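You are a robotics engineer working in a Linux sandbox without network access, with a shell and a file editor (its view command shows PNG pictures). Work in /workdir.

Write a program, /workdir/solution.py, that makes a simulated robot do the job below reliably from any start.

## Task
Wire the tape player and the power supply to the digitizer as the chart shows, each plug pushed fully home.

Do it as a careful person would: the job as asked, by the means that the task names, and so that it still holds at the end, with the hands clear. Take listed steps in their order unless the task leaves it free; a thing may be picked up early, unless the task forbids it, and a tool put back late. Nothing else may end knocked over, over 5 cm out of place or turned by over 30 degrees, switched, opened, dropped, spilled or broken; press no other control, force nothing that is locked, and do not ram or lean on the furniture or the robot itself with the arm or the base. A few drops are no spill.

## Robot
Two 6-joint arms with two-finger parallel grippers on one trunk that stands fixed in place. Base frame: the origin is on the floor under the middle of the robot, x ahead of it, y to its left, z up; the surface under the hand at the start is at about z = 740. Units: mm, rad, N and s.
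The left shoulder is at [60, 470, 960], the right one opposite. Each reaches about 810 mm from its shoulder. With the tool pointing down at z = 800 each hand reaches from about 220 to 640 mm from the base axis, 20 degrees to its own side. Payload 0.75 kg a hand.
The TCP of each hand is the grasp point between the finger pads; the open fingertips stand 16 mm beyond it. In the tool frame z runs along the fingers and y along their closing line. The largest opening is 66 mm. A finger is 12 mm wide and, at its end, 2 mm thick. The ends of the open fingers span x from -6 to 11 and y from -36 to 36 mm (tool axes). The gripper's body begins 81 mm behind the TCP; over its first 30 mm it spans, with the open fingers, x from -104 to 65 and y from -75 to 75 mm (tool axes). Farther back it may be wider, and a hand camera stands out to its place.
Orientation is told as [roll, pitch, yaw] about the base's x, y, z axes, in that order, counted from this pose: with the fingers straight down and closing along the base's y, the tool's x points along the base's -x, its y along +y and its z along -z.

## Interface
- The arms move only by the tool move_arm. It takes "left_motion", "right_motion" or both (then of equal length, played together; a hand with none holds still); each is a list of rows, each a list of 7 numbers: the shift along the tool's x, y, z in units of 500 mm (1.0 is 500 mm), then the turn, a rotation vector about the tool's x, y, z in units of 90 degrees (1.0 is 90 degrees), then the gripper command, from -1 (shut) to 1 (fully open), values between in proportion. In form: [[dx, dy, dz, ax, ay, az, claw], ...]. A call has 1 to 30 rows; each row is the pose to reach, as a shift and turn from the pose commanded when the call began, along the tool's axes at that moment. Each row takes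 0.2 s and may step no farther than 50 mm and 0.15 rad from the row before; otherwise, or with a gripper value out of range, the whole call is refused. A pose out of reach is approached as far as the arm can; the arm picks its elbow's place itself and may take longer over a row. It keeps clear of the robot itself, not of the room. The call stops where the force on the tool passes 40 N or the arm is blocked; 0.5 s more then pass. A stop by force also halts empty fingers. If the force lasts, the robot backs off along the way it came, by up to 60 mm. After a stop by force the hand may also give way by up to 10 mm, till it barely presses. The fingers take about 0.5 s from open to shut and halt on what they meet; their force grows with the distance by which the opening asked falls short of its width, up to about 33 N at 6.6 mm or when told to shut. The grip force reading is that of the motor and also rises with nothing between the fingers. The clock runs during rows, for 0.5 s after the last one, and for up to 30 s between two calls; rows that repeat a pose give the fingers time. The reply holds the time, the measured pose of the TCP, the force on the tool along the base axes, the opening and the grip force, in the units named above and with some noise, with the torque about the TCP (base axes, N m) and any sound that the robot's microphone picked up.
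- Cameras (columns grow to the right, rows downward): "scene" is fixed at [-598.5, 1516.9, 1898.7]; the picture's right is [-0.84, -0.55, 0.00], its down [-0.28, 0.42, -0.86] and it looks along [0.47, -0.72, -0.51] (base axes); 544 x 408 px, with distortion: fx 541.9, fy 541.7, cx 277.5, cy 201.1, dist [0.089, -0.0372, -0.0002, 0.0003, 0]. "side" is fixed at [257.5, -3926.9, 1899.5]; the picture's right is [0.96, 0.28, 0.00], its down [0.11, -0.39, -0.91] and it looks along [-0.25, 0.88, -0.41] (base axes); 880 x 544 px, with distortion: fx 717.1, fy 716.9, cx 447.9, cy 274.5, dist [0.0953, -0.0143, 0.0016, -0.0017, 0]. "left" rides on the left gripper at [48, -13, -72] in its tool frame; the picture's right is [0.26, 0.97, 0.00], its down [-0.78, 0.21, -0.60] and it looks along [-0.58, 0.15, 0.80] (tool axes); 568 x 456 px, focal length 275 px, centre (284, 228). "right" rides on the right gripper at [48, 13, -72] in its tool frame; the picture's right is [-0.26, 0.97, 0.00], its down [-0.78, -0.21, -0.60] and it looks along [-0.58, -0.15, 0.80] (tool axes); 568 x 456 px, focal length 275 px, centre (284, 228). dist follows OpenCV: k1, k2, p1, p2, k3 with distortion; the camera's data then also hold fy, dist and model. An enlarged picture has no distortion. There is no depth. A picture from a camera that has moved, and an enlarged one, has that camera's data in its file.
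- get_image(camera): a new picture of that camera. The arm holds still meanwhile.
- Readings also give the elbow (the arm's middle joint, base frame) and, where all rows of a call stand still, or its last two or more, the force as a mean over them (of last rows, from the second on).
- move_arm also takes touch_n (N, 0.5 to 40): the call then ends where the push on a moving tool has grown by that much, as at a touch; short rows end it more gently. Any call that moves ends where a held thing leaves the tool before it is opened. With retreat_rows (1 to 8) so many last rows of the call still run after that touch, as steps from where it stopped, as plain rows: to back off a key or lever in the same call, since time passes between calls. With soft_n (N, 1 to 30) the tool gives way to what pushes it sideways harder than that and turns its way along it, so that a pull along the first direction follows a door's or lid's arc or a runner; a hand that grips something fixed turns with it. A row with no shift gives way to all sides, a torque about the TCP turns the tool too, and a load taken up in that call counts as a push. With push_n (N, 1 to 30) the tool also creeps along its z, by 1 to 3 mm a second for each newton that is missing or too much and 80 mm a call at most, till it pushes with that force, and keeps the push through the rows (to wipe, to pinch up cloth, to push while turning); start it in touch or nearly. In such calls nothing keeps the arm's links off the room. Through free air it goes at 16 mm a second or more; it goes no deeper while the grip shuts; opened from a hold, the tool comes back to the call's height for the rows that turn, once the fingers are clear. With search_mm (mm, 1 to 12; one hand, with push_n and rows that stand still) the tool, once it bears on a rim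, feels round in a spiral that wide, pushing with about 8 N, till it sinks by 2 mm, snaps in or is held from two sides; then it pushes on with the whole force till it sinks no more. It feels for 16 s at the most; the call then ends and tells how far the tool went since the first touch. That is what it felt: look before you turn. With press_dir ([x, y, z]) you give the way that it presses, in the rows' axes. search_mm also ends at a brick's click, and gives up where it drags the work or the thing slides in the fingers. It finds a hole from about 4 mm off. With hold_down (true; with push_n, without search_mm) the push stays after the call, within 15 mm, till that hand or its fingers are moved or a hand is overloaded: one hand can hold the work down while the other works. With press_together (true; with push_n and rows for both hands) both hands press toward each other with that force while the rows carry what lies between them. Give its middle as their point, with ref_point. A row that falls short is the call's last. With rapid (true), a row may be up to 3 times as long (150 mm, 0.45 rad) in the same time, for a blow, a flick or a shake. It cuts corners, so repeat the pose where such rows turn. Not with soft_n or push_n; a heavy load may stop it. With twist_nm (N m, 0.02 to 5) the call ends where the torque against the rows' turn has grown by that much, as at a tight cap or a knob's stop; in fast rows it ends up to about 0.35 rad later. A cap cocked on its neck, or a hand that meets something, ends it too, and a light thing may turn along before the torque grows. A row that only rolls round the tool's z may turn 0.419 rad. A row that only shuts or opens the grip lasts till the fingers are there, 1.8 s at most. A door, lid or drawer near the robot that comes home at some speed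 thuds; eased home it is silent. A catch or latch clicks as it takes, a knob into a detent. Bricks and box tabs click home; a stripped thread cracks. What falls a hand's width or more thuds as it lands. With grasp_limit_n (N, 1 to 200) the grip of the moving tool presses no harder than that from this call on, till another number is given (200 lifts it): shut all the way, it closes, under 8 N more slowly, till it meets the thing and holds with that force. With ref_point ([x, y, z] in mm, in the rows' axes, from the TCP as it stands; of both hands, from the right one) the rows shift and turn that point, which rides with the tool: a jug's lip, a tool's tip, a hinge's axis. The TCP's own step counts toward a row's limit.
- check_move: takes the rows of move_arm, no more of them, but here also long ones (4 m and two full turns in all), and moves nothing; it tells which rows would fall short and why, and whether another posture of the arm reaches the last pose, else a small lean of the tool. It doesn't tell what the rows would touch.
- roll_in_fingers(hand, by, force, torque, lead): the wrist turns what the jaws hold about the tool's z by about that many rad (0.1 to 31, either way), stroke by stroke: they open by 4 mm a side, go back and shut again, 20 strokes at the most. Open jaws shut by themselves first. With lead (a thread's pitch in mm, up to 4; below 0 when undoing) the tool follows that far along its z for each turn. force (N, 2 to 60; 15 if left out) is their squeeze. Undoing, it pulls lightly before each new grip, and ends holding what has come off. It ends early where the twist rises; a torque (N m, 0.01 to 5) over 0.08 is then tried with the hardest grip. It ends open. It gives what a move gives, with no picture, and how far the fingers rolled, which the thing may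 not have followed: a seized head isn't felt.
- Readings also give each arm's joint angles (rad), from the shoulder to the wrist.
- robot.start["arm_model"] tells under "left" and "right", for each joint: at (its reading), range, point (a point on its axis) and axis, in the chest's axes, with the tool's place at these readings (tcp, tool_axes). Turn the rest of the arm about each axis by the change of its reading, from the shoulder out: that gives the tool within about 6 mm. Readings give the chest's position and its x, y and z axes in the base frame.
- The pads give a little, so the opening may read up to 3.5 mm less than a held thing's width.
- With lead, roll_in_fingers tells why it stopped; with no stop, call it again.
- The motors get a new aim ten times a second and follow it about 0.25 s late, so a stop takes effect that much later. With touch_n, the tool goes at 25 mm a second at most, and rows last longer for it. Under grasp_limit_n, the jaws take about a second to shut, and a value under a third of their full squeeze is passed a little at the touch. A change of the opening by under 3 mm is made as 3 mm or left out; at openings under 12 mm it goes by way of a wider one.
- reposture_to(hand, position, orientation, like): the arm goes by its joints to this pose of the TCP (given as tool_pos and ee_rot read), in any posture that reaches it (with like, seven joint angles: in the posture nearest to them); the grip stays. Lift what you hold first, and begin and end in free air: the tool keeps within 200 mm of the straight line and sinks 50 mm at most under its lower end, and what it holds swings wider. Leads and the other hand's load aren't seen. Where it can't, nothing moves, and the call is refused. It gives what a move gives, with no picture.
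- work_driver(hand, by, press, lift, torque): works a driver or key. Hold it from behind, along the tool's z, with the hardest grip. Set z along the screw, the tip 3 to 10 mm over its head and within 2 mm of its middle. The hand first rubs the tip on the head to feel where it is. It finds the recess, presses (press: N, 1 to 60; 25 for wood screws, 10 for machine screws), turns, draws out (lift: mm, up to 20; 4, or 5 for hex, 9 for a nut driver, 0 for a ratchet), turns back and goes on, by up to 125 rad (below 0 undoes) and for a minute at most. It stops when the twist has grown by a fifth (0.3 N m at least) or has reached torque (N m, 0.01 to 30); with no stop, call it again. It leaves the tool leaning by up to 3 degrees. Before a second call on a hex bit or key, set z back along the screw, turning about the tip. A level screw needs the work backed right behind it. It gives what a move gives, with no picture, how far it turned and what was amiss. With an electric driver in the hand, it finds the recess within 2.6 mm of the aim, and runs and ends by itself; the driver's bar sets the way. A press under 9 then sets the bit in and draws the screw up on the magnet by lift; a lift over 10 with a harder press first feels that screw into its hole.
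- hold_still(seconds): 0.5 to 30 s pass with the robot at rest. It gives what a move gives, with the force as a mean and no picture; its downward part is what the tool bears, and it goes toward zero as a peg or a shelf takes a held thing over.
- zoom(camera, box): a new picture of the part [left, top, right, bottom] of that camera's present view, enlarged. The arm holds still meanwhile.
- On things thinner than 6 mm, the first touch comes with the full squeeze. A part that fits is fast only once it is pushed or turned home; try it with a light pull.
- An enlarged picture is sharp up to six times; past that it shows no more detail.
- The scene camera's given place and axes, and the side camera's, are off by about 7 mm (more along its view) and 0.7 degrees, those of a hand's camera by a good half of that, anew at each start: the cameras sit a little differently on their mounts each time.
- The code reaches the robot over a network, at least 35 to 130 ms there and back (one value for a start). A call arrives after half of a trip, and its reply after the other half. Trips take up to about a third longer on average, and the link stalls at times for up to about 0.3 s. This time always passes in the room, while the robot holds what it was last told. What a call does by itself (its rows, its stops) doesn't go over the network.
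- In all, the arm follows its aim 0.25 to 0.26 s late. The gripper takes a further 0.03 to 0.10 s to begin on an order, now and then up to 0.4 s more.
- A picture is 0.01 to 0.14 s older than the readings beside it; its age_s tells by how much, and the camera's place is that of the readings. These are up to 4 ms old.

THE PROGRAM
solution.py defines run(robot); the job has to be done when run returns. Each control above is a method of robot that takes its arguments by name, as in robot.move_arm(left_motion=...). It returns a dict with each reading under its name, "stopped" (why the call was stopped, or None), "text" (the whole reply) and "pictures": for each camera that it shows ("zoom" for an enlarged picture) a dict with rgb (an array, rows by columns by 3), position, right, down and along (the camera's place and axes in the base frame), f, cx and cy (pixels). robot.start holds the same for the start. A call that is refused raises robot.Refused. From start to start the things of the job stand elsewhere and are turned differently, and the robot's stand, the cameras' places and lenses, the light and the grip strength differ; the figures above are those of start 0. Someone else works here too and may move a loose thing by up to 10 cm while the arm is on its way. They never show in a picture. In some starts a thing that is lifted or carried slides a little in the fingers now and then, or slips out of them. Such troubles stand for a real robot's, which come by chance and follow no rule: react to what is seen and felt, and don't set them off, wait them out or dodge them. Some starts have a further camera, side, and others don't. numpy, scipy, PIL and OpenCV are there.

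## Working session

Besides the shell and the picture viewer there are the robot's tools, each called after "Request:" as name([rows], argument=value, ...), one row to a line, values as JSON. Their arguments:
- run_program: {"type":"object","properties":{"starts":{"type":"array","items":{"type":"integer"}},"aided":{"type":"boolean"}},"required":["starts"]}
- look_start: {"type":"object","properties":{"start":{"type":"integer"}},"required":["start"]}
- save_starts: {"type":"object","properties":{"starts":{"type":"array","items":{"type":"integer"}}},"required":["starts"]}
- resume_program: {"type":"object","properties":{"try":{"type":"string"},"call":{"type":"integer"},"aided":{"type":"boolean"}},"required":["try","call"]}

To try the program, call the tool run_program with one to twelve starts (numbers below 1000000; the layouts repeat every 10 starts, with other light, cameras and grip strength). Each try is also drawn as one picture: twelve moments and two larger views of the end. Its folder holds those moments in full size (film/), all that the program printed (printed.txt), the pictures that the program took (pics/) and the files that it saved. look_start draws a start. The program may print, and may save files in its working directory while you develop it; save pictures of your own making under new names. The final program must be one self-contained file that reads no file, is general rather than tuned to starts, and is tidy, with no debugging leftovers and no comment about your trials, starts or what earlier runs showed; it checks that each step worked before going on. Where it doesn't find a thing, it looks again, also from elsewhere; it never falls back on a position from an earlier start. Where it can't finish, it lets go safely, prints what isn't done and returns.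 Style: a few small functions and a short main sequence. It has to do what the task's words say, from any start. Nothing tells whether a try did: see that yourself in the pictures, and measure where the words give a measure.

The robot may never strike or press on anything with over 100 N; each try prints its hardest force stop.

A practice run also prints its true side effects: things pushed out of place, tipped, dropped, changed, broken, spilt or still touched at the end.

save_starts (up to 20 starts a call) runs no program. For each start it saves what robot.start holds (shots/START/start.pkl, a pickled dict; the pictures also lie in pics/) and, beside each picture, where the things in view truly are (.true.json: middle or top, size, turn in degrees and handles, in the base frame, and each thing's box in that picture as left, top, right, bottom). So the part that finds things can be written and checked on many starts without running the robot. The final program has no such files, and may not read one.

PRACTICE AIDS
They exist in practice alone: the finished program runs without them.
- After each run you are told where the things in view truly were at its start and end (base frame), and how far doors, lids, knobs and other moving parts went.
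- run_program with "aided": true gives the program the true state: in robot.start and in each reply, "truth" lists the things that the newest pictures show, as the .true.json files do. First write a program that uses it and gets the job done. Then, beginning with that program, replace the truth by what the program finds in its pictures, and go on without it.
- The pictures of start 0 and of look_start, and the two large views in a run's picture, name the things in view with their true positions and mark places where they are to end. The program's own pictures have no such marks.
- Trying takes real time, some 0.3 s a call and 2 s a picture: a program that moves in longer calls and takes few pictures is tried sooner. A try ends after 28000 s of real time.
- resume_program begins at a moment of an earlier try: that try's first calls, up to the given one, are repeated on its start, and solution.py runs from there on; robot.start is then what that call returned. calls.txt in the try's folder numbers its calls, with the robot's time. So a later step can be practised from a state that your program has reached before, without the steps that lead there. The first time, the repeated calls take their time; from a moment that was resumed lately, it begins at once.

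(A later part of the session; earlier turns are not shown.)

```bash
cd /workdir; cat src/h_plan.py
```

```text
# ---------------------------------------------------------------- choosing the grips

PITCHES = np.array([24, 33, 42, 16, 50]) * DEG
PICK_ROLLS = np.array([0, 10, -10, 20, -20]) * DEG
PICK_SKEWS = np.array([0, 20, -20, 35, -35]) * DEG
PINCH_SKEWS = np.array([0, 25, -25, 45, -45]) * DEG
JACK_ROLLS = np.array([0] + [sign * roll for roll in (10, 20, 30, 38, 44, 49, 54) for sign in (1, -1)]) * DEG
PICK_OPENING, RELEASE_OPENING = 24., 20.
GRIPPED, FINGERTIP, HOVER = np.array([-17., 0, 0]), np.array([0, 0, 16.]), 8.
EASY, PULL, HAND_OVER = 8., 10., 12.
SHORTEST_CABLE, LONGEST_TRAIL = 300., 220.

Way = collections.namedtuple("Way", "cost q opening held roll")


def rolled(frame, roll):
    return frame @ pose(turn=(roll, 0, 0))


def hold(pitch, roll=0., spare=1.):
    """A plug's frame in the tool's, when gripped with the fingertips that much over the table."""
    z = 16 * np.cos(pitch) + 8.3 * np.sin(pitch) + (8.5 * np.sin(abs(roll)) + spare - PLUG_RADIUS) / np.cos(roll)
    return inv(hand(GRIPPED + (3.2 / np.cos(pitch) - z * np.tan(pitch), 0, z), 0, pitch))


def cheapest(options):
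    """The option whose first item is least, or None if that is infinite."""
    best = min(options, key=lambda option: option[0], default=(np.inf,))
    return best if best[0] < np.inf else None


def best_way(cell, arm, options):
    """The best of these options, each a cost of its own, the plug's frame, its roll, its hold and the opening."""
    ways = []
    for cost, frame, roll, held, opening in options:
        if all(way.cost > cost for way in ways):
            q = arm.solve(rolled(frame, roll) @ inv(held))
            ways.append(Way(cost + cell.strain(arm, q, opening), q, opening, held, roll))
    return cheapest(ways)


def way_to_grip(cell, arm, place, pitch, spare, rolls, skews):
    """The best way to grip what lies along the x axis of a frame, at its origin. A skew grip turns it."""
    return best_way(cell, arm, [(6 * (abs(roll) + abs(skew)), place @ pose(turn=UP * skew) @ pose(-GRIPPED), roll,
                                 hold(pitch, roll, spare), PICK_OPENING + 22 * abs(np.tan(skew)))
                                for skew in skews for roll in rolls])


def way_to_pick(cell, arm, plug, pitch, skews=PICK_SKEWS):
    """The best way to grip a lying plug; the fingertips stay over the cables beside it."""
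    spare, rolls = (4., [0]) if plug.crowded else (1., PICK_ROLLS)
    return way_to_grip(cell, arm, plug.frame @ pose(GRIPPED), pitch, spare, rolls, skews)


def way_to_insert(cell, arm, box, colour, held):
    """The best way to bring a held plug home in a jack."""
    return best_way(cell, arm, [(2 * abs(roll), box.jack(colour), roll, held, RELEASE_OPENING) for roll in JACK_ROLLS])


def ways_to_insert(cell, box, colour):
    ways = {(arm, pitch): way_to_insert(cell, arm, box, colour, hold(pitch)) for arm in cell.arms for pitch in PITCHES}
    return {grip: way for grip, way in ways.items() if way}


def way_to_steady(cell, arm, q, box, colour):
    """The other arm's postures over a box and just short of pressing on it, while this one is in posture q."""
    helper, busy, options = cell.other(arm), limbs(arm, q, RELEASE_OPENING), []
    for x, y in itertools.product((25, 55), np.linspace(-1, 1, 5) * (box.width / 2 - 18)):
        spot = carry(box.frame, np.array([x, y, box.height + HOVER]))
        for turn, pitch, spin in np.array(list(itertools.product((0, -30, 30), (20, 35, 50, 65), (0, -60, 60)))) * DEG:
            down = helper.solve(hand(spot, heading(spot - helper.shoulder) + turn, pitch) @ pose(-FINGERTIP, UP * spin))
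            options.append((cell.strain(helper, down, 0, 0) + abs(y - box.jacks[colour]) / 40 + abs(turn) + abs(spin) / 2, down))
    for cost, down in sorted(options, key=lambda option: option[0]):
        if cost > 9:
            return None
        over = cell.above(helper, down, box.height + 80)
        way = np.vstack([np.linspace(down, over, 3), np.linspace(over, rest_posture(helper), 8)])
        if (all(apart(busy, limbs(helper, between, 0)) > 40 for between in way)
                and all(cell.room(helper, between, 0) > 20 for between in way[2:])):
            return over, down


def grips_in_jack(cell, box, colour):
    """For each arm that can do so, the best way to grip a plug that is in a jack."""
    filled, box.filled = box.filled, box.filled - {colour}
    ways = sorted(ways_to_insert(cell, box, colour).items(), key=lambda item: -item[1].cost - item[0][1])
    box.filled = filled
    return {arm: way for (arm, _), way in ways}


def jacks_due(cell):
    """The ways into each open jack, but for those whose plug would stand in the way of another."""
    ways = {jack: ways_to_insert(cell, *jack) for jack in cell.open_jacks()}

    def hinders(box, colour):
        others = [ways[box, other] for other in box.jacks if other != colour and ways.get((box, other))]
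        box.filled.add(colour)
        rooms = [max(cell.room(arm, way.q, way.opening) for (arm, _), way in other.items()) for other in others]
        box.filled.remove(colour)
        return min(rooms, default=np.inf) < 2
    return {jack: way for jack, way in ways.items() if not hinders(*jack)} or ways


def swing(arm, a, b):
    """How far the hand turns about the vertical between two postures."""
    return abs((b - a)[[0, 5]] @ arm.axes[[0, 5], 2])


def crosses(cell, plug, box):
    """Whether the lead would cross itself with this plug in this box."""
    jacks = [other.jack(plug.colour)[:3, 3] for other in (box, *cell.open_boxes(plug.colour))]
    return any((plug.middle() - end.middle()) @ (jacks[0] - jack) < 0 for end in cell.loose(plug.colour) for jack in jacks)


def jobs(cell, plug, due, skews=PICK_SKEWS):
    """Each way to grip a plug: cost, arm, pitch, and the box that it can then go to, if any."""
    boxes = [box for box in cell.open_boxes(plug.colour) if (box, plug.colour) in due]
    for arm, pitch in itertools.product(cell.arms, PITCHES):
        pick = way_to_pick(cell, arm, plug, pitch, skews)
        if not pick:
            continue
        cost = .6 * pick.cost + 3 * abs(pitch - PITCHES[0]) + 2 * plug.crowded
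        yield cost + HAND_OVER, arm, pitch, None
        for box in boxes:
            way = due[box, plug.colour].get((arm, pitch))
            if way and swing(arm, pick.q, way.q) < 220 * DEG:
                extra = way.cost - min(other.cost for other in due[box, plug.colour].values())
                yield cost + extra + swing(arm, pick.q, way.q) / 2 + 8 * crosses(cell, plug, box), arm, pitch, box


def suits(cell, colour, place, yaw, due):
    """Whether a plug that lay like this could go straight to its jack."""
    plug = Plug(colour, level(place, yaw) @ pose(-MIDDLE))
    return any(cost < EASY for cost, *_ in jobs(cell, plug, due, [0]))


def awkwardness(cell, colour, points):
    """How badly these places suit a loose plug: it should lie free, well on the table and near its jack."""
    fronts = [carry(box.jack(colour), np.array([-150, 0, 0])) for box in cell.open_boxes(colour)]
    out = np.min([box.distance(points) for box in cell.boxes], axis=0)
    return (3 * nearness(points, cell.places, 30) @ cell.clutter - 3 * nearness(points, fronts, 250).max(axis=1)
            + 5 * (1 - ramp(cell.gaps(points + 40 * UP), 30, 100)) + 20 * ramp(out, 170, 220))


def on_leash(cell, colour, points, start, spare):
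    """Which points a part of a lead, with that much cable beyond it, can go to with no pull on a seated plug."""
    free = np.ones(len(points), bool)
    for box in (box for box in cell.boxes if colour in box.filled):
        spans = np.linalg.norm(np.vstack([points, start]) - carry(box.jack(colour), np.array([-60, 0, -30])), axis=1)
        free = spans[:-1] < max(spans[-1] - 10, SHORTEST_CABLE - 60 - spare)
    return free


def open_points(cell):
    points = cell.places * (1, 1, 0) + (cell.table + PLUG_RADIUS) * UP
    return points[(cell.gaps(points + 40 * UP) > 50) & (np.min([box.distance(points) for box in cell.boxes], axis=0) < 230)]


def ways_to_lay(cell, arm, colour, held):
    """Place, heading and posture of ways to lay the held plug down, the best first."""
    now, points = arm.tool() @ held, open_points(cell)
    points = points[on_leash(cell, colour, points, now[:3, 3], 0)]
    costs = awkwardness(cell, colour, points) + np.linalg.norm(points - now[:3, 3], axis=1) / 400
    for place, turn in itertools.product(points[np.argsort(costs)[:240:3]], (0, 45, -45, 90, -90)):
        yaw = heading(now[:3, 0]) + turn * DEG
        q = arm.solve(level(place + 2 * UP, yaw) @ pose(-MIDDLE) @ inv(held))
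        if cell.strain(arm, q, PICK_OPENING) < 2 and swing(arm, q, arm.joints()) < 180 * DEG:
            yield place, yaw, q


def shifts_to_pull(cell, end, start):
    """Cost and shift of the best pulls from a point of a lead that draw its end into the open."""
    trail, goals = np.linalg.norm(start - end.middle()), open_points(cell)
    spans = np.linalg.norm(goals - end.middle(), axis=1)
    goals = goals[on_leash(cell, end.colour, goals, start, trail) & (spans > trail + 50) & (spans < trail + 170)]
    ways = unit(goals - end.middle())
    costs = awkwardness(cell, end.colour, goals - trail * ways) + np.linalg.norm(goals - start, axis=1) / 100
    costs += 3 * np.maximum(ways @ end.frame[:3, 0] + .3, 0)
    return [(costs[k], goals[k] - start) for k in np.argsort(costs)[:30:3]]


def ways_to_pull(cell, end, frames):
    """Cost, arm, grip, shift and frame of pulls on those of these parts of a lead that lie nearest to its end."""
    for frame in sorted(frames, key=lambda frame: np.linalg.norm(frame[:3, 3] - end.middle())):
        start = frame[:3, 3]
        if np.linalg.norm(start - end.middle()) > LONGEST_TRAIL:
            return
        extra = np.linalg.norm(start - end.middle()) / 40 + 4 * nearness(start, cell.tried_pulls, 15).sum()
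        for arm in cell.arms:
            grips = [way_to_grip(cell, arm, frame @ pose(turn=UP * turn), pitch, -.5, [0], PINCH_SKEWS)
                     for turn in (0, np.pi) for pitch in np.array([10, 25, 40]) * DEG]
            grip = cheapest(filter(None, grips))
            for cost, shift in shifts_to_pull(cell, end, start) if grip else ():
                way = [arm.solve(pose(shift * part + 15 * UP) @ arm.tool_at(grip.q), grip.q) for part in (.3, .6, 1)]
                if all(cell.strain(arm, q, PICK_OPENING) < 6 for q in way):
                    yield cost + extra + grip.cost / 2, arm, grip, shift, frame
                    break
```

```bash
cd /workdir; cat src/i_act.py
```

```text
# ---------------------------------------------------------------- handling the plugs

PAD = np.array([3.5, 0, 10])


def grasp(cell, arm, q, opening):
    """Bring the fingers down to a posture and shut them; gives the width that they hold."""
    target = arm.tool_at(q)
    upward = unit(np.cross(np.cross(target[:3, 1], UP), target[:3, 1]))
    arm.opening = opening
    cell.travel(cell.use(arm), cell.above(arm, q, target[2, 3] - cell.table + 50))
    arm.glide(pose(15 * upward) @ target)
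    arm.settle(pose(15 * upward) @ target, PAD, np.array([1.5, 1.5, 3]), 3)
    miss = arm.settle(target, PAD, np.array([1.5, 1.5, .7]), 4)
    note("descended", miss, carry(arm.tool(), PAD) - carry(target, PAD), quiet=miss < 1.5)
    if miss > 6:
        raise Trouble("the fingers did not get down")
    return arm.grip(0)


def let_go(arm):
    """Take the load off the arm, open the fingers and draw them back."""
    arm.glide(arm.tool())
    arm.grip(max(arm.opening, RELEASE_OPENING))
    arm.glide(moved(arm.tool(), (0, 0, -35, 0, 0, 0)))
    arm.opening = OPENING


def measure(view, plug, held, play):
    """The frame of the held plug in the tool's, from a view; None if it isn't seen there."""
    fit = plug.fit_in(view, view.tool() @ held, play, view.finger_free([np.sign(view.arm.mount[1, 3])], .2))
    note("held", view.width, fit.count, fit.quality, twist(inv(view.tool() @ held) @ fit.pose()) / spread(1, 1), fit=fit, quiet=fit.quality > .6)
    return view.arm.mount @ fit.relative if 9.5 < view.width < 13.3 and fit.quality > .4 else None


def look_in_hand(arm, plug, held):
    view = arm.look_at(carry(arm.tool() @ held, MIDDLE), 2.5)
    held = measure(view, plug, held, spread((2, .7, 1.5), (.5, 4, 1.5)))
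    if held is None:
        raise Trouble(f"the {plug.colour} plug is not held well")
    return held


def pick(cell, arm, plug, pitch):
    """Grip a lying plug after a close look at it, and lift it a little. Gives its frame in the tool's."""
    cell.tried_grips.append(plug.middle())
    look_closely(cell, arm, plug.frame)
    fresh = [new for new in cell.loose(plug.colour) if np.linalg.norm(new.middle() - plug.middle()) < 20]
    way = fresh and fresh[0] is not plug and fresh[0].covered <= plug.covered and way_to_pick(cell, arm, fresh[0], pitch)
    if not way:
        raise Trouble(f"the {plug.colour} plug does not lie as it did")
    forget(cell, cell.loose(plug.colour))
    note("pick", way.opening, way.roll / DEG, fresh[0].frame[2, 0], quiet=way.opening < 25 and not way.roll and not fresh[0].frame[2, 0])
    width = grasp(cell, arm, way.q, way.opening)
    if not 9.5 < width < 13.3:
        raise Trouble(f"the fingers shut to {width} mm on the {plug.colour} plug")
    arm.glide(pose(30 * UP - 20 * (arm.tool() @ way.held)[:3, 0] * (1, 1, 0)) @ arm.tool())
    return way.held


def lay_down(cell, arm, colour, held):
    """Lay the held plug down, if possible where an arm can take it straight to its jack."""
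    due, ways = jacks_due(cell), list(itertools.islice(ways_to_lay(cell, arm, colour, held), 150))
    if not ways:
        raise Trouble(f"there is no place for the {colour} plug")
    place, yaw, q = next((way for way in ways if suits(cell, colour, *way[:2], due)), ways[0])
    note("laying down", place, yaw / DEG)
    wonder_about(cell, place, 90)
    cell.travel(arm, cell.above(arm, q, 50))
    arm.glide(arm.tool_at(q))
    let_go(arm)


def best_pull(cell, end, frames):
    pull = cheapest(itertools.islice(ways_to_pull(cell, end, frames), 10))
    if not pull:
        raise Trouble(f"the {end.colour} lead can't be drawn clear")
    return pull[1:]


def drag(arm, shift):
    """Draw what is held over the table, but no farther than it comes along lightly."""
    start = arm.tool()
    for part in np.linspace(0, 1, int(np.linalg.norm(shift) / 15) + 2):
        target = pose(15 * UP + part * shift) @ start
        arm.glide(target)
        if np.linalg.norm((arm.tool() - target)[:3, 3]) > 7:
            note("drag held back", part)
            break
    arm.glide(raised(arm.tool(), start[2, 3] + 5 - arm.tool()[2, 3]))


def pull_clear(cell, end):
    """Draw a lead's end, which can't be gripped well where it is, into the open."""
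    cell.tried_pulls.append(end.middle())
    look_over(cell, end.middle())
    arm, _, _, frame = best_pull(cell, end, cell.cables[end.colour])
    look_closely(cell, arm, frame @ pose(-MIDDLE))
    fresh = [other for other in cell.cables[end.colour] if np.linalg.norm((other - frame)[:3, 3]) < 40]
    arm, grip, shift, frame = best_pull(cell, end, fresh)
    note("PULL", end.colour, end.middle(), arm.side, frame[:3, 3], grip.opening, shift)
    cell.tried_pulls.append(frame[:3, 3])
    width = grasp(cell, arm, grip.q, grip.opening)
    note("pinch", width)
    if width < 1:
        raise Trouble(f"the fingers missed the {end.colour} lead")
    forget(cell, cell.loose(end.colour))
    wonder_about(cell, np.linspace(end.middle(), frame[:3, 3] + shift, 5), 70)
    drag(arm, shift)
    note("pulled", arm.read("grip_width"))
    let_go(arm)


# ---------------------------------------------------------------- plugging in

AIMS = [(0, 0), (0, 1.2), (0, -1.2), (1.2, 0), (-1.2, 0)]
RIM, ENTERED, HOME_GAP, MOST_SHOVE = 1.3, 3., 2., 40.
FIRST_PUSH, MOST_PUSH, LEAN, HOLDING_FORCE = 17., 26., 2.5, 14.


class Insertion:
    """A held plug on its way into a jack. Its depth is that of the pin's tip behind the box's front."""

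    def __init__(self, arm, plug, held, box, roll):
        self.arm, self.plug, self.held, self.box, self.roll = arm, plug, held, box, roll
        self.jack, self.point = box.jack(plug.colour), np.array([plug.pin, 0, 0])
        self.inside = plug.colour in box.filled

    def tip(self):
        """The depth, and how far the tip is to the left of the hole and over it."""
        return carry(inv(self.jack) @ self.arm.tool() @ self.held, self.point)

    def tool_for(self, depth, aim=(0, 0)):
        return rolled(self.jack @ pose((depth - self.plug.pin, *aim)), self.roll) @ inv(self.held)

    def look(self):
        """Find the plug and the jack anew in one close view; False if either is unclear.

        With the pin inside, the box is also sought where the plug may have pushed it to.
        """
        arm, plug = self.arm, self.plug
        view = arm.look_at((arm.tool() @ self.held)[:3, 3], 1.9)
        held = measure(view, plug, self.held, spread((.7, .3, .5), (.2, 1, .5)))
        if held is None:
            return False
        view.hide([carry(view.tool() @ held, plug.hull())] + self.box.plug_bodies(but=plug.colour))
        pushed = [level(carry(view.tool() @ held, np.array([gap, 0, 0])), heading(self.jack[:3, 0])) for gap in (3.5, 0)]
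        fits = [self.box.fit_jack(view, plug.colour, guess, spread((2, 1.5, .7), (.2, .2, 1.2)))
                for guess in [self.jack] + pushed * self.inside]
        fit = max(fits, key=lambda fit: fit.count * fit.quality)
        note("tip", carry(inv(fit.pose()) @ view.tool() @ held, self.point), fit.count, fit.quality, (twist(inv(self.jack) @ fit.pose()) / spread(1, 1))[[0, 1, 2, 5]], fit=fit)
        if fit.quality < .5:
            return False
        self.box.shoved += self.inside * (inv(self.jack) @ fit.pose())[0, 3]
        self.held, self.jack = held, fit.pose()
        self.inside = bool(self.tip()[0] > ENTERED and (self.inside or np.linalg.norm(self.tip()[1:]) < 2))
        self.box.place_by_jack(plug.colour, self.jack)
        return True

    def push(self, shift, forces):
        """Shift the plug along the jack's axes, pushing it in and leaning on it with these forces, a row each."""
        axes, pin = self.jack[:3, :3], carry(self.held, np.array([3, 0, 0]))
        parts = np.clip(np.arange(len(forces)) / 2 - .5, .001, 1)
        self.arm.send([self.arm.lead(axes @ shift * part, axes @ (push, 0, -lean), pin)
                       for part, (push, lean) in zip(parts, forces)])

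    def line_up(self, aim):
        """Bring the tip to just before the hole."""
        for _ in range(6):
            if self.look():
                depth, *offset = self.tip()
                if -5.5 < depth < -1.3 and np.linalg.norm(np.subtract(offset, aim)) < 1.2:
                    return True
                self.arm.settle(self.tool_for(-3.3, aim), carry(self.held, self.point), .7, 5)
        return False

    def feed(self, aim=(0, 0)):
        """Steer the tip off the rim and slide the pin in as far as it goes lightly. True if it is in."""
        for firmer in range(5):
            depth, *offset = self.tip()
            if self.inside and depth > max(4.5, self.plug.pin - 7) or np.linalg.norm(offset) > 3:
                break
            forward, push = (4 - depth, 2) if depth < -RIM else (1.2, 2) if depth < RIM else (2.5, 5 + firmer)
            self.push((forward, *np.subtract(aim, offset) * (not self.inside)), [(0, 0)] * 2 + [(push, 0)] * 3)
            if not self.look():
                break
        return self.inside

    def enter(self):
        """Set the pin into the hole; where it stays on the rim, try a little beside."""
        for aim in AIMS:
            if not self.line_up(aim):
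                return False
            if self.feed(aim):
                return True
            self.arm.glide(self.tool_for(-6, aim), stride=4)
        return False

    def draw_out(self):
        """Draw a plug that is not home out of the jack, lifting a little. True if it came."""
        for pull in (4, 9):
            self.push((-self.tip()[0] / 2 - 3, 0, 0), [(0, -1)] + [(-pull, -2)] * 3 + [(0, 0)] * 2)
            if self.look() and not self.inside:
                return True
        return False

    def go_home(self, lean):
        """Push in strokes till the plug is heard to snap or seen to be home.

        Leaning on the plug keeps a light box from sliding, but too much of it jams the pin.
        """
        push, heard = FIRST_PUSH, len(self.arm.heard)
        for _ in range(5):
            shoved, rising = self.box.shoved, [(2, 0), (4, lean / 2), (7, lean), (4 + push / 2, lean)]
            self.push((2, 0, -.8 * bool(lean)), rising + [(push, lean)] * 2 + [(6, lean / 2), (4, 0), (4, 0)])
            note("push", push, lean, self.tip()[0], self.tip()[1:])
            seen = self.look()
            if "snap" in self.arm.heard[heard:] or seen and self.tip()[0] > self.plug.pin - 1:
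                return True
            if not seen or self.box.shoved > MOST_SHOVE or lean and not (self.draw_out() and self.enter()):
                break
            if self.box.shoved > shoved + 3:
                lean += 1.5
            else:
                push, lean = min(push + 3, MOST_PUSH), .6 * lean
        return False


@contextlib.contextmanager
def steadied(helper, over, down):
    """Press a box onto the table with a hand's shut fingertips; gives whether they bear on it."""
    top = carry(helper.tool_at(down), FINGERTIP)[2] - HOVER
    try:
        helper.opening = 0
        helper.follow([over])
        helper.glide(helper.tool_at(down))
        for shift, force in ((HOVER + 2, 2), (1, HOLDING_FORCE)):
            helper.send([helper.lead(-shift * UP * part, -force * UP * part, FINGERTIP) for part in (.01, .4, .8, 1, 1)])
        note("steady", helper.side, carry(helper.tool(), FINGERTIP) - carry(helper.tool_at(down), FINGERTIP) + HOVER * UP, helper.read("force"))
        yield abs(carry(helper.tool(), FINGERTIP)[2] - top) < 7
    finally:
        helper.glide(helper.tool_at(over))
        helper.follow([rest_posture(helper)])
        helper.opening = OPENING


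def push_home(cell, insertion, may_swap):
    """Push a plug home whose pin is in the jack, with the other hand holding a light box if it can.

    If the box could be held only with the hands swapped, and that is allowed, the plug is just lodged.
    """
    arm, box, colour = insertion.arm, insertion.box, insertion.plug.colour
    if not box.light:
        return insertion.go_home(0)
    steady = way_to_steady(cell, arm, arm.joints(), box, colour)
    if steady:
        with steadied(cell.other(arm), *steady) as firm:
            return insertion.go_home(0 if firm else LEAN)
    swapped = may_swap and grips_in_jack(cell, box, colour).get(cell.other(arm))
    if swapped and way_to_steady(cell, cell.other(arm), swapped.q, box, colour):
        note("swap")
        insertion.push((1, 0, 0), [(4, 0)] + [(8, 0)] * 3)
        return False
    return insertion.go_home(LEAN)


def plug_in(cell, insertion, may_swap):
    """Push the held plug home and let go of it. One that stays outside the jack is drawn back."""
    arm, box, colour, home = insertion.arm, insertion.box, insertion.plug.colour, False
    try:
        if insertion.look() and insertion.feed() if insertion.inside else insertion.enter():
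            home = push_home(cell, insertion, may_swap)
    finally:
        cell.doubts = [jack for jack in cell.doubts if jack != (box, colour)]
        if insertion.inside:
            box.filled.add(colour)
            cell.doubts += [(box, colour)] * (not home)
            let_go(arm)
        else:
            box.filled.discard(colour)
            arm.glide(pose(-20 * box.frame[:3, 0]) @ arm.tool(), stride=5)
    if not insertion.inside:
        raise Trouble(f"the {colour} plug did not go into the {box.name}")


@contextlib.contextmanager
def carrying(cell, arm, colour, held):
    """Lay the plug down afterwards if it is still in the hand."""
    try:
        yield
    finally:
        if not arm.opening:
            wonder_about(cell, arm.tool()[:3, 3], 150)
            if arm.read("grip_width") > 1:
                lay_down(cell, arm, colour, held)


def approach(cell, arm, plug, held, box):
    """Carry the held plug to over its jack and find both anew. Gives the way to insert it."""
    last = None
    for _ in range(5):
        way, jack = way_to_insert(cell, arm, box, plug.colour, held), box.jack(plug.colour)
        if not way:
            raise Trouble(f"the {plug.colour} plug can't go into the {box.name} as it is held")
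        if last is not None and np.linalg.norm((jack - last)[:3, 3]) < 15:
            return way
        last, over = jack, arm.solve(pose(-50 * jack[:3, 0]) @ arm.tool_at(way.q), way.q)
        cell.travel(arm, cell.above(arm, way.q if over is None else over, TRAVEL_HEIGHT))
        held = look_in_hand(arm, plug, held)
        if not box.find_in(arm.look_at(jack[:3, 3], 1.2).hide([carry(arm.tool() @ held, plug.hull())])):
            break
    raise Lost(box)


def wire(cell, plug, arm, pitch, box):
    """Take a plug to a box, or with no box to where it can be taken there."""
    note("JOB", plug.colour, plug.middle(), arm.side, pitch / DEG, box and box.name)
    held = pick(cell, arm, plug, pitch)
    with carrying(cell, arm, plug.colour, held):
        if box:
            way = approach(cell, arm, plug, look_in_hand(arm, plug, held), box)
            note("roll", way.roll / DEG)
            insertion = Insertion(arm, plug, way.held, box, way.roll)
            arm.glide(pose(25 * UP - 12 * box.frame[:3, 0]) @ insertion.tool_for(-12), stride=25)
            arm.glide(insertion.tool_for(-12))
            plug_in(cell, insertion, may_swap=True)


def push_again(cell, box, colour):
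    """Grip a plug that stands out of its jack, with an arm that the other can help, and push it home."""
    grips = grips_in_jack(cell, box, colour)
    if not grips:
        raise OutOfReach(f"the {colour} plug in the {box.name} is out of reach")
    unhelped = {arm: box.light and not way_to_steady(cell, arm, way.q, box, colour) for arm, way in grips.items()}
    arm = min(grips, key=lambda arm: (unhelped[arm], grips[arm].cost))
    note("AGAIN", colour, box.name, arm.side)
    gap, way = gap_at(cell, box, colour, [arm]), grips[arm]
    if gap is None:
        raise Trouble(f"the {colour} plug was not seen in the {box.name}")
    plug = Plug(colour, rolled(box.jack(colour), way.roll) @ pose((-gap, 0, 0)))
    grasp(cell, arm, arm.posture(plug.frame @ inv(way.held), way.q), PICK_OPENING)
    insertion = Insertion(arm, plug, look_in_hand(arm, plug, way.held), box, way.roll)
    with carrying(cell, arm, colour, way.held):
        plug_in(cell, insertion, may_swap=False)


def check_seat(cell, box, colour):
    """Look at a plug in a jack; one that stands out is pushed again, one that is gone is sought anew."""
    gap = gap_at(cell, box, colour)
    if gap is not None and gap > HOME_GAP:
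        return push_again(cell, box, colour)
    cell.doubts.remove((box, colour))
    if gap is None:
        box.filled.remove(colour)
        wonder_about(cell, box.jack(colour)[:3, 3], 200)
```

```bash
cd /workdir; cat src/z_main.py
```

```text
# ---------------------------------------------------------------- the job

MOST_STEPS, MOST_TROUBLES = 70, 18


def seek_end(cell, colour):
    """Look everywhere for a missing plug; if it stays hidden, draw it out by its cable."""
    for box in cell.open_boxes(colour):
        if gap_at(cell, box, colour) is not None:
            box.filled.add(colour)
            return cell.doubts.append((box, colour))
    wonder_about_all(cell)
    survey(cell)
    known = [plug.middle() for plug in cell.loose(colour)]
    known += [box.jack(colour)[:3, 3] for box in cell.boxes if colour in box.filled]
    points = np.array([frame[:3, 3] for frame in cell.cables[colour]]).reshape(-1, 3)
    if len(known) < 2 and len(points):
        start = known[0] if known else points.mean(axis=0)
        spans = np.linalg.norm(points - start, axis=1)
        likely = (nearness(points, points, 30).sum(axis=1) > 2.2) & (spans < SHORTEST_CABLE + 120)
        last = points[np.argmax(spans * likely - 150 * nearness(points, cell.tried_pulls, 60).sum(axis=1))]
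        pull_clear(cell, Plug(colour, level(last, heading(last - start)) @ pose((64, 0, 0))))


def next_step(cell):
    """Do the easiest thing that gets a loose plug nearer to home."""
    survey(cell)
    due, steps = jacks_due(cell), []
    fronts = [carry(box.jack(colour), np.array([-80, 0, 0])) for box, colour in cell.open_jacks()]
    for colour in sorted({colour for _, colour in due}):
        options = {plug: list(jobs(cell, plug, due)) for plug in cell.loose(colour)}
        for plug, own in options.items():
            grips, pulls = (nearness(plug.middle(), tried, 15).sum() for tried in (cell.tried_grips, cell.tried_pulls))
            extra = 5 * grips + 12 * plug.covered + 8 * (not all(options.values()))
            extra -= 2 * nearness(plug.middle(), fronts, 110).max()
            steps += [(cost + extra, wire, (plug, *job)) for cost, *job in own]
            steps.append((PULL + 4 * pulls + 8 * bool(own) * (not plug.covered), pull_clear, (plug,)))
        if len(options) < len(cell.open_boxes(colour)):
            steps.append((HAND_OVER + 8, seek_end, (colour,)))
    cost, step, arguments = cheapest(steps)
    note("STEP", step.__name__, cost)
    step(cell, *arguments)


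def recover(cell, trouble):
    """Open the hands, and find a box that has gone astray."""
    for arm in cell.arms:
        if arm.opening < OPENING:
            with contextlib.suppress(Trouble):
                let_go(arm)
    if isinstance(trouble, Lost):
        with contextlib.suppress(Trouble):
            locate(cell, trouble.box)


def advance(cell):
    """Take the next step. After the last one, and after a plug was heard to pop out, all seats are in doubt."""
    if cell.doubts:
        return check_seat(cell, *cell.doubts[0])
    try:
        next_step(cell)
    finally:
        if not cell.open_jacks() or any("pop" in arm.heard for arm in cell.arms):
            cell.doubts += [jack for jack in cell.filled_jacks() if jack not in cell.doubts]
        for arm in cell.arms:
            arm.heard = ""


def wire_all(cell):
    """Work till every plug is seen to be home."""
    troubles = 0
    for _ in range(MOST_STEPS):
        if not cell.open_jacks() and not cell.doubts:
            return
        try:
            advance(cell)
        except Trouble as trouble:
            note("TROUBLE", trouble)
            troubles += 1
            recover(cell, trouble)
            if troubles >= MOST_TROUBLES:
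                break
    raise Trouble("too many steps went wrong")


def run(robot):
    cell = Cell(robot)
    try:
        for arm in cell.arms:
            cell.park(arm)
        spot_boxes(cell)
        calibrate_arms(cell)
        cell.supply.frame = cell.digitizer.frame @ pose((0, -240, 0))
        locate(cell, cell.supply)
        wonder_about_all(cell)
        wire_all(cell)
        print("All plugs are home.")
    except Trouble as trouble:
        undone = ", ".join(f"{colour} on the {box.name}" for box, colour in cell.open_jacks() + cell.doubts)
        print(f"Not done: {trouble}. Empty or not seen to be home: {undone}.")
    for arm in cell.arms:
        with contextlib.suppress(Trouble):
            cell.park(arm)
```

```bash
cd /workdir; cat src/b_vision.py src/c_boxes.py
```

```text
# ---------------------------------------------------------------- pictures

# Sections of a finger in the tool frame: z, least and most x, least and most y outward from its pad.
FINGER = [(15, -2, 8.3, .5, 2), (-30, -18, 15, 4.7, 25), (-42, -23, 21, 5.7, 36), (-62, -30, 24, 7, 40)]
FINGER_PIECES = np.array([[(x, y, z) for z, *sides in pair for x in sides[:2] for y in sides[2:]]
                          for pair in zip(FINGER, FINGER[1:])])


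class View:
    """A picture of a hand camera with the joint readings at which it was taken."""

    def __init__(self, arm, picture):
        self.arm, self.rgb, self.f = arm, picture["rgb"], picture["f"]
        self.centre = np.array([picture["cx"], picture["cy"]]) - .5
        self.size = np.array(self.rgb.shape[1::-1])
        self.width = float(arm.read("grip_width"))
        self.q = arm.joint_readings()
        q = arm.solve(arm.stand @ camera_reading(picture) @ inv(arm.given_mount), self.q)
        if q is not None and np.abs(q - self.q).max() > .004:
            self.q = q
        lab = cv2.cvtColor(self.rgb.astype(np.float32) / 255, cv2.COLOR_RGB2Lab)
        self.lab = cv2.GaussianBlur(lab, (0, 0), .8)
        self.clear = self.finger_free((-1, 1), 1.5)

    def tool(self):
        return self.arm.tool_at(self.q + self.arm.offset)

    def camera(self):
        return self.tool() @ self.arm.mount

    def pixels(self, points):
        """Pixels of points that are given in the camera's frame."""
        return np.clip(self.centre + self.f * points[..., :2] / np.maximum(points[..., 2:], 1.), -2e4, 2e4)

    def project(self, points):
        return self.pixels(carry(inv(self.camera()), points))

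    def on_level(self, pixels, z):
        """Where the rays through these pixels meet the height z."""
        camera = self.camera()
        rays = np.insert((pixels - self.centre) / self.f, 2, 1, axis=-1) @ camera[:3, :3].T
        return camera[:3, 3] + rays * (camera[2, 3] - z) / np.maximum(-rays[..., 2:], 1e-3)

    def cover(self, solids):
        """Mask of what these convex solids hide."""
        mask = np.zeros(self.rgb.shape[:2], np.uint8)
        for points in solids:
            cv2.fillConvexPoly(mask, cv2.convexHull(self.project(points).astype(np.int32)), 1)
        return mask

    def finger_free(self, sides, margin):
        """Mask of what shows past the fingers on these sides, with a margin in mm."""
        fingers = [carry(self.tool(), (piece + (0, self.width / 2, 0)) * (1, side, 1))
                   for piece in FINGER_PIECES for side in sides]
        distance = cv2.distanceTransform(1 - self.cover(fingers), cv2.DIST_L2, 3)
        return (distance > margin * self.f / 90).astype(np.uint8)

    def hide(self, solids):
        """Leave out what lies behind these solids."""
        self.clear = self.clear * (1 - cv2.dilate(self.cover(solids), np.ones((5, 5))))
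        return self


def sample(image, pixels, how=cv2.INTER_LINEAR):
    """Values of an image at these pixels; zero outside of it."""
    grid = pixels.reshape(len(pixels), -1, 2).astype(np.float32)
    return cv2.remap(image, grid, None, how).reshape(pixels.shape[:-1] + image.shape[2:])


def find_edges(view, pixels, normals, reach):
    """For each pixel, how far along its normal the best edge lies, and how steep that is."""
    steps = np.arange(-np.ceil(reach) - 1, np.ceil(reach) + 1.1, .5)
    beside = np.array([-1.2, 0, 1.2])[:, None] * (normals[:, None, ::-1] * (1, -1))
    grid = (pixels[:, None] + steps[:, None] * normals[:, None])[:, :, None] + beside[:, None]
    profile = sample(view.lab, np.clip(grid, 0, view.size - 1)).mean(axis=2)
    slope = np.linalg.norm(profile[:, 2:] - profile[:, :-2], axis=2)
    peak = (slope[:, 1:-1] >= slope[:, :-2]) & (slope[:, 1:-1] >= slope[:, 2:])
    k = np.argmax(np.sqrt(slope[:, 1:-1]) * peak * np.exp(-(steps[2:-2] / reach) ** 2), axis=1)
    left, top, right = (slope[np.arange(len(k)), k + i] for i in range(3))
    fine = np.clip(.25 * (right - left) / np.maximum(2 * top - left - right, 1e-6), -.25, .25)
    return steps[k + 2] + fine, top * peak.any(axis=1)


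class Fit:
    """The pose of a thing in a view, from the edges of its outline.

    outline(eye) gives the edge points that show from there, with their directions and how
    true each is (mm). The pose stays near the guess by the standard deviations in play.
    """

    def __init__(self, view, outline, guess, play, reach, clear=None):
        clear = view.clear if clear is None else clear
        first = inv(view.camera()) @ guess
        self.view, self.relative = view, first
        self.info, self.count, self.quality = np.zeros((6, 6)), 0, 0.
        blur = max(1., view.f / 500)
        for width in np.geomspace(max(reach, 2 * blur), 2 * blur, 7).tolist() + [2 * blur] * 2:
            points, tangents, slack = outline(inv(self.relative)[:3, 3])
            seen = carry(self.relative, points)
            keep = (seen[:, 2] > 30) & (np.abs(view.pixels(seen) - view.size / 2) < view.size / 2 - 4).all(axis=1)
            if keep.sum() > 5:
                keep &= sample(clear, view.pixels(seen), cv2.INTER_NEAREST) > 0
            if keep.sum() <= 5:
                self.info, self.count, self.quality = np.zeros((6, 6)), 0, 0.
                return
            points, tangents, slack, seen = points[keep], tangents[keep], slack[keep], seen[keep]
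            pixels, scale = view.pixels(seen), view.f / seen[:, 2]
            along = unit(view.pixels(carry(self.relative, points + .1 * tangents)) - pixels)
            normals = along[:, ::-1] * (1, -1)
            offset, steep = find_edges(view, pixels, normals, width)
            push = np.c_[normals, -(normals * seen[:, :2]).sum(axis=1) / seen[:, 2]] * scale[:, None]
            push = push @ self.relative[:3, :3]
            J = np.hstack([push, np.cross(points, push)])
            noise = np.hypot(.4 * blur, slack * scale)
            step, tolerance = np.zeros(6), np.maximum(noise, width / 4)
            pull = twist(inv(self.relative) @ first) / play ** 2
            for _ in range(4):
                miss = (offset - J @ step) / tolerance
                weight = np.clip(steep - 1, 0, 3) / 3 / (1 + miss ** 2) ** 2 / noise ** 2
                self.info = J.T @ (J * weight[:, None])
                step = np.linalg.solve(self.info + np.diag(play ** -2.), J.T @ (weight * offset) + pull)
            self.relative = moved(self.relative, step)
            self.good = (np.abs(offset - J @ step) < 1.6 * noise) & (steep > 1.5)
            self.points, self.count, self.quality = points, int(self.good.sum()), self.good.mean()

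    def pose(self):
        return self.view.camera() @ self.relative

    def whitener(self, floor):
        """W such that W @ twist is the error in standard deviations, with at least this floor."""
        info = self.info - self.info @ np.linalg.solve(self.info + np.diag(floor ** -2.), self.info)
        values, vectors = np.linalg.eigh(info * np.outer(floor, floor))
        return np.sqrt(np.maximum(values, 0))[:, None] * vectors.T / floor


def tints(rgb):
    """How red, yellow and blue each pixel is, whatever its brightness."""
    r, g, b = np.moveaxis(rgb.astype(np.float32), -1, 0)
    total = r + g + b + 30
    return {"red": (r - np.maximum(g, b)) / total, "yellow": (np.minimum(r, g) - b) / total,
            "blue": (b - r) / total}


# ---------------------------------------------------------------- the boxes

TABLE, JACK_HEIGHT, JACK_RADIUS, PLUG_RADIUS, FEET = 740., 45., 9.2, 6.5, 4.6


def segment(a, b, normals, slack, spacing=6.):
    """Rows of point, direction, the normals of the faces on both sides, and slack."""
    a, b = np.array(a, float), np.array(b, float)
    n = max(2, int(np.linalg.norm(b - a) / spacing))
    return [np.r_[a + (b - a) * (i + .5) / n, unit(b - a), normals[0], normals[1], slack] for i in range(n)]


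def block(xs, ys, zs, spacing=np.inf):
    """Points that fill a cuboid, or only its corners."""
    spans = (np.unique(np.linspace(a, b, int((b - a) / spacing) + 2)) for a, b in (xs, ys, zs))
    return np.array(list(itertools.product(*spans)))


class Box:
    """A device. Its frame lies on the table under the middle of its front, x pointing into it."""

    def __init__(self, name, size, jacks, panel=None):
        self.name, self.jacks, self.frame, self.filled, self.shoved = name, jacks, None, set(), 0.
        self.width, self.depth, self.height = size
        self.light = self.width < 300
        front, top, left = (-1, 0, 0), (0, 0, 1), (0, 1, 0)
        x0, x1, y, z = .9, self.depth - .9, self.width / 2 - .7, self.height - .9
        rows = segment((x0, -y, z), (x0, y, z), (front, top), .7, 4)
        rows += segment((x1, -y, z), (x1, y, z), (top, top), .7)
        rows += segment((x0, -y, FEET), (x0, y, FEET), (front, front), 1., 6)
        for s in (-1, 1):
            side = np.multiply(left, s)
            rows += segment((x0, s * y, z), (x1, s * y, z), (side, top), .7)
            rows += segment((x0, s * y, FEET), (x0, s * y, z), (side, front), .7, 4)
        if panel:
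            normal, corners = panel
            for a, b in zip(corners, np.roll(corners, 1, axis=0)):
                rows += segment(a + .08 * (b - a), b - .08 * (b - a), (normal, normal), .2, 5)
        for y, a in itertools.product(jacks.values(), np.arange(32) * np.pi / 16):
            rim = (-.15, y + JACK_RADIUS * np.cos(a), JACK_HEIGHT + JACK_RADIUS * np.sin(a))
            rows.append(np.r_[rim, 0, -np.sin(a), np.cos(a), front, front, .12])
        self.edges = np.array(rows)
        self.paint = (("red", block((0, 0), np.add((-4, 4), jacks["red"]), (41, 49))) if "red" in jacks
                      else ("blue", block((10, 130), (-45, 45), (self.height,) * 2, 50)))

    def outline(self, eye):
        rays = unit(eye - self.edges[:, :3])
        facing = np.maximum((rays * self.edges[:, 6:9]).sum(axis=1), (rays * self.edges[:, 9:12]).sum(axis=1))
        edges = self.edges[facing > .15]
        return edges[:, :3], edges[:, 3:6], edges[:, 12]

    def jack(self, colour):
        return self.frame @ pose((0, self.jacks[colour], JACK_HEIGHT))

    def fit_jack(self, view, colour, guess, play):
        """The fit of the whole box, told as the pose of one jack."""
        origin = np.array([0, self.jacks[colour], JACK_HEIGHT])

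        def outline(eye):
            points, tangents, slack = self.outline(eye + origin)
            return points - origin, tangents, slack
        return Fit(view, outline, guess, play, view.f / 45)

    def place_by_jack(self, colour, jack):
        self.frame = upright(jack @ pose((0, -self.jacks[colour], -JACK_HEIGHT)), self.frame[2, 3])

    def body(self, margin=0.):
        half = self.width / 2 + margin
        return carry(self.frame, block((-margin, self.depth + margin), (-half, half), (0, self.height + margin)))

    def plug_bodies(self, but=None):
        return [carry(self.jack(colour), block((-42, 0), (-7, 7), (-8, 7))) for colour in self.filled - {but}]

    def distance(self, points):
        """How far these points are outside the box and the plugs in it."""
        local, half = carry(inv(self.frame), points), np.array([self.depth, self.width, self.height]) / 2
        beyond = np.abs(local - half * (1, 0, 1)) - half
        gaps = [np.linalg.norm(np.maximum(beyond, 0), axis=-1) + np.minimum(beyond.max(axis=-1), 0)]
        for colour in self.filled:
            y = self.jacks[colour]
            nearest = np.clip(local, (-40, y, JACK_HEIGHT), (0, y, JACK_HEIGHT))
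            gaps.append(np.linalg.norm(local - nearest, axis=-1) - PLUG_RADIUS)
        return np.min(gaps, axis=0)

    def painted(self, view, frame, shifts=np.zeros((1, 3))):
        """How much of the box's own colour shows where it should, for each shift of a frame."""
        paint = np.float32(tints(view.rgb)[self.paint[0]] > .1) - .4 * view.clear
        return sample(paint, view.project(carry(frame, self.paint[1])[:, None] + shifts)).mean(axis=0)

    def likely_frames(self, view):
        """The frames that suit a view best, up to 12 cm and 40 degrees from the present one."""
        dx, dy = (cv2.Sobel(view.lab, cv2.CV_32F, *order) / 4 for order in ((1, 0), (0, 1)))
        steep = np.array([np.linalg.norm(dx * np.cos(a) + dy * np.sin(a), axis=2) for a in np.arange(8) * np.pi / 8])
        sharp, grow = np.float32((steep > 3) & (steep > .95 * steep.max(axis=0))), np.ones((int(view.f / 40) | 1,) * 2)
        edges = [(cv2.dilate(image, grow) - .4) * view.clear for image in sharp]
        shifts, found = block((-120, 120), (-120, 120), (0, 0), 6), []
        for turn in np.arange(-39, 40, 3) * DEG:
            frame = self.frame @ pose(turn=UP * turn)
            points, tangents, _ = (rows[::3] for rows in self.outline(carry(inv(frame), view.camera()[:3, 3])))
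            along = view.project(carry(frame, points + tangents)) - view.project(carry(frame, points))
            bins = np.round(heading(along.T) * 8 / np.pi + 4).astype(int) % 8
            pixels = view.project(carry(frame, points)[:, None] + shifts)
            scores = 15 * self.painted(view, frame, shifts)
            scores += sum(sample(edges[k], pixels[bins == k]).sum(axis=0) for k in set(bins))
            found.append((scores.max(), pose(shifts[scores.argmax()]) @ frame))
        return [frame for _, frame in sorted(found, key=lambda item: -item[0])[:6]]

    def find_in(self, view):
        """Set the frame by a view, also if the box has been moved. False if it isn't seen."""
        fits = [Fit(view, self.outline, frame, spread((6, 6, 1), (.3, .3, 3)), view.f / 40)
                for frame in [self.frame] + self.likely_frames(view)]
        fit = max(fits, key=lambda fit: fit.count * fit.quality ** 2)
        note("find", self.name, fit.count, fit.quality, self.painted(view, fit.pose())[0], twist(inv(self.frame) @ fit.pose()) / spread(1, 1), fit=fit)
        stayed = np.linalg.norm((fit.pose() - self.frame)[:3, 3]) < 4
        if fit.count < (30 if stayed else 70) or fit.quality < .6 or self.painted(view, fit.pose())[0] < -.15:
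            return False
        self.frame = upright(fit.pose(), self.frame[2, 3])
        return True


def make_boxes():
    label = np.array([(0, y, z) for y, z in ((50, 25), (151, 25), (151, 65), (50, 65))])
    display = np.array([(x, y, 75) for x, y in ((73.4, -48), (126.5, -48), (126.5, 48), (73.4, 48))])
    return (Box("tape player", (360, 250, 90), {"red": -30, "white": -75, "yellow": -120}, ((-1, 0, 0), label)),
            Box("digitizer", (240, 140, 75), {"yellow": 75, "white": 30, "red": -15, "black": -80}, (UP, display)),
            Box("power supply", (110, 140, 75), {"black": 0}))


def find_discs(view, colour, z):
    """Places of the round patches of this colour that have the size of a jack."""
    mask = (cv2.GaussianBlur(tints(view.rgb)[colour], (0, 0), .7) > .17).astype(np.uint8)
    for contour in cv2.findContours(mask, cv2.RETR_EXTERNAL, cv2.CHAIN_APPROX_NONE)[0]:
        if len(contour) < 14:
            continue
        centre, axes, _ = cv2.fitEllipse(contour)
        place = view.on_level(np.array(centre), z)
        expected = 2 * JACK_RADIUS * view.f / carry(inv(view.camera()), place)[2]
        if .55 < max(axes) / expected < 1.6 and cv2.contourArea(contour) > .7 * axes[0] * axes[1]:
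            yield place


def spot_by_jacks(view, boxes, table):
    """Fits of the boxes whose red and yellow jacks show in a view; needs no calibration."""
    fits, eye = {}, view.camera()[:3, 3]
    reds, yellows = (list(find_discs(view, colour, table + JACK_HEIGHT)) for colour in ("red", "yellow"))
    for red, yellow, box in itertools.product(reds, yellows, boxes):
        span = box.jacks["red"] - box.jacks["yellow"]
        scale = abs(span) / np.linalg.norm(red - yellow)
        middle, yaw = eye + scale * ((red + yellow) / 2 - eye), heading((red - yellow) / span) - np.pi / 2
        if not .8 < scale < 1.25 or np.cos(yaw - heading(middle - eye)) < .3:
            continue
        to_frame = pose((0, -box.jacks["white"], -JACK_HEIGHT))
        for swing in np.array([0, -4, 4, -8, 8]) * DEG:
            axis = unit(np.cross(middle - eye, red - yellow))
            guess = pose(middle, axis * swing) @ level((0, 0, 0), yaw) @ to_frame
            fit = Fit(view, box.outline, guess, spread(15, 5), view.f / 35)
            if fit.quality > .55 and fit.count > max(70, fits[box].count if box in fits else 0):
                fits[box] = fit
    return fits


def calibrate(arms, sightings, table):
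    """Adjust the arms' calibration, the boxes' frames and the table's height to all sightings."""
    boxes, pivot = list({box: 0 for box, _ in sightings}), pose((400, 0, TABLE))
    play = np.r_[np.tile(ARM_PLAY, 2), 10, .5 * DEG, .5 * DEG, np.tile([300, 300, 3], len(boxes))]
    whiteners = [fit.whitener(spread(.4, .1)) for _, fit in sightings]
    for tolerance in (1e3, 100, 30, 10, 5, 4, 4, 4, 4):
        state = [np.r_[arm.offset, twist(inv(arm.given_mount) @ arm.mount)] for arm in arms]
        state = np.r_[np.ravel(state), table - TABLE, twist(arms[0].stand)[3:5], np.zeros(3 * len(boxes))]
        H, g, misses = np.diag(play ** -2), -state / play ** 2, []
        for (box, fit), W in zip(sightings, whiteners):
            arm, J = fit.view.arm, np.zeros((6, len(play)))
            a, b = 12 * arms.index(arm), 27 + 3 * boxes.index(box)
            J[:, a:a + 6] = adjoint(inv(arm.mount @ fit.relative)) @ arm.chain(fit.view.q + arm.offset)[2]
            J[:, a + 6:a + 12] = adjoint(inv(fit.relative))
            J[:, 25:27] = adjoint(inv(fit.pose()) @ pivot)[:, 3:5]
            J[2, 24] = J[0, b] = J[1, b + 1] = J[5, b + 2] = -1
            error, J = W @ twist(inv(fit.pose()) @ box.frame), W @ J
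            weight = 1 / (1 + error @ error / tolerance ** 2)
            H, g = H + weight * J.T @ J, g + weight * J.T @ error
            misses.append(np.linalg.norm(error))
        step = np.linalg.solve(H, g)
        table += step[24]
        for arm, part in zip(arms, step[:24].reshape(2, 12)):
            arm.offset, arm.mount = arm.offset + part[:6], moved(arm.mount, part[6:])
            arm.stand = pivot @ pose(turn=(*step[25:27], 0)) @ inv(pivot) @ arm.stand
        for box, (x, y, yaw) in zip(boxes, step[27:].reshape(-1, 3)):
            box.frame = box.frame @ level((x, y, table - box.frame[2, 3]), yaw)
    return table, np.array(misses)


def upright(T, z):
    return level((T[0, 3], T[1, 3], z), heading(T[:3, 0]))
```

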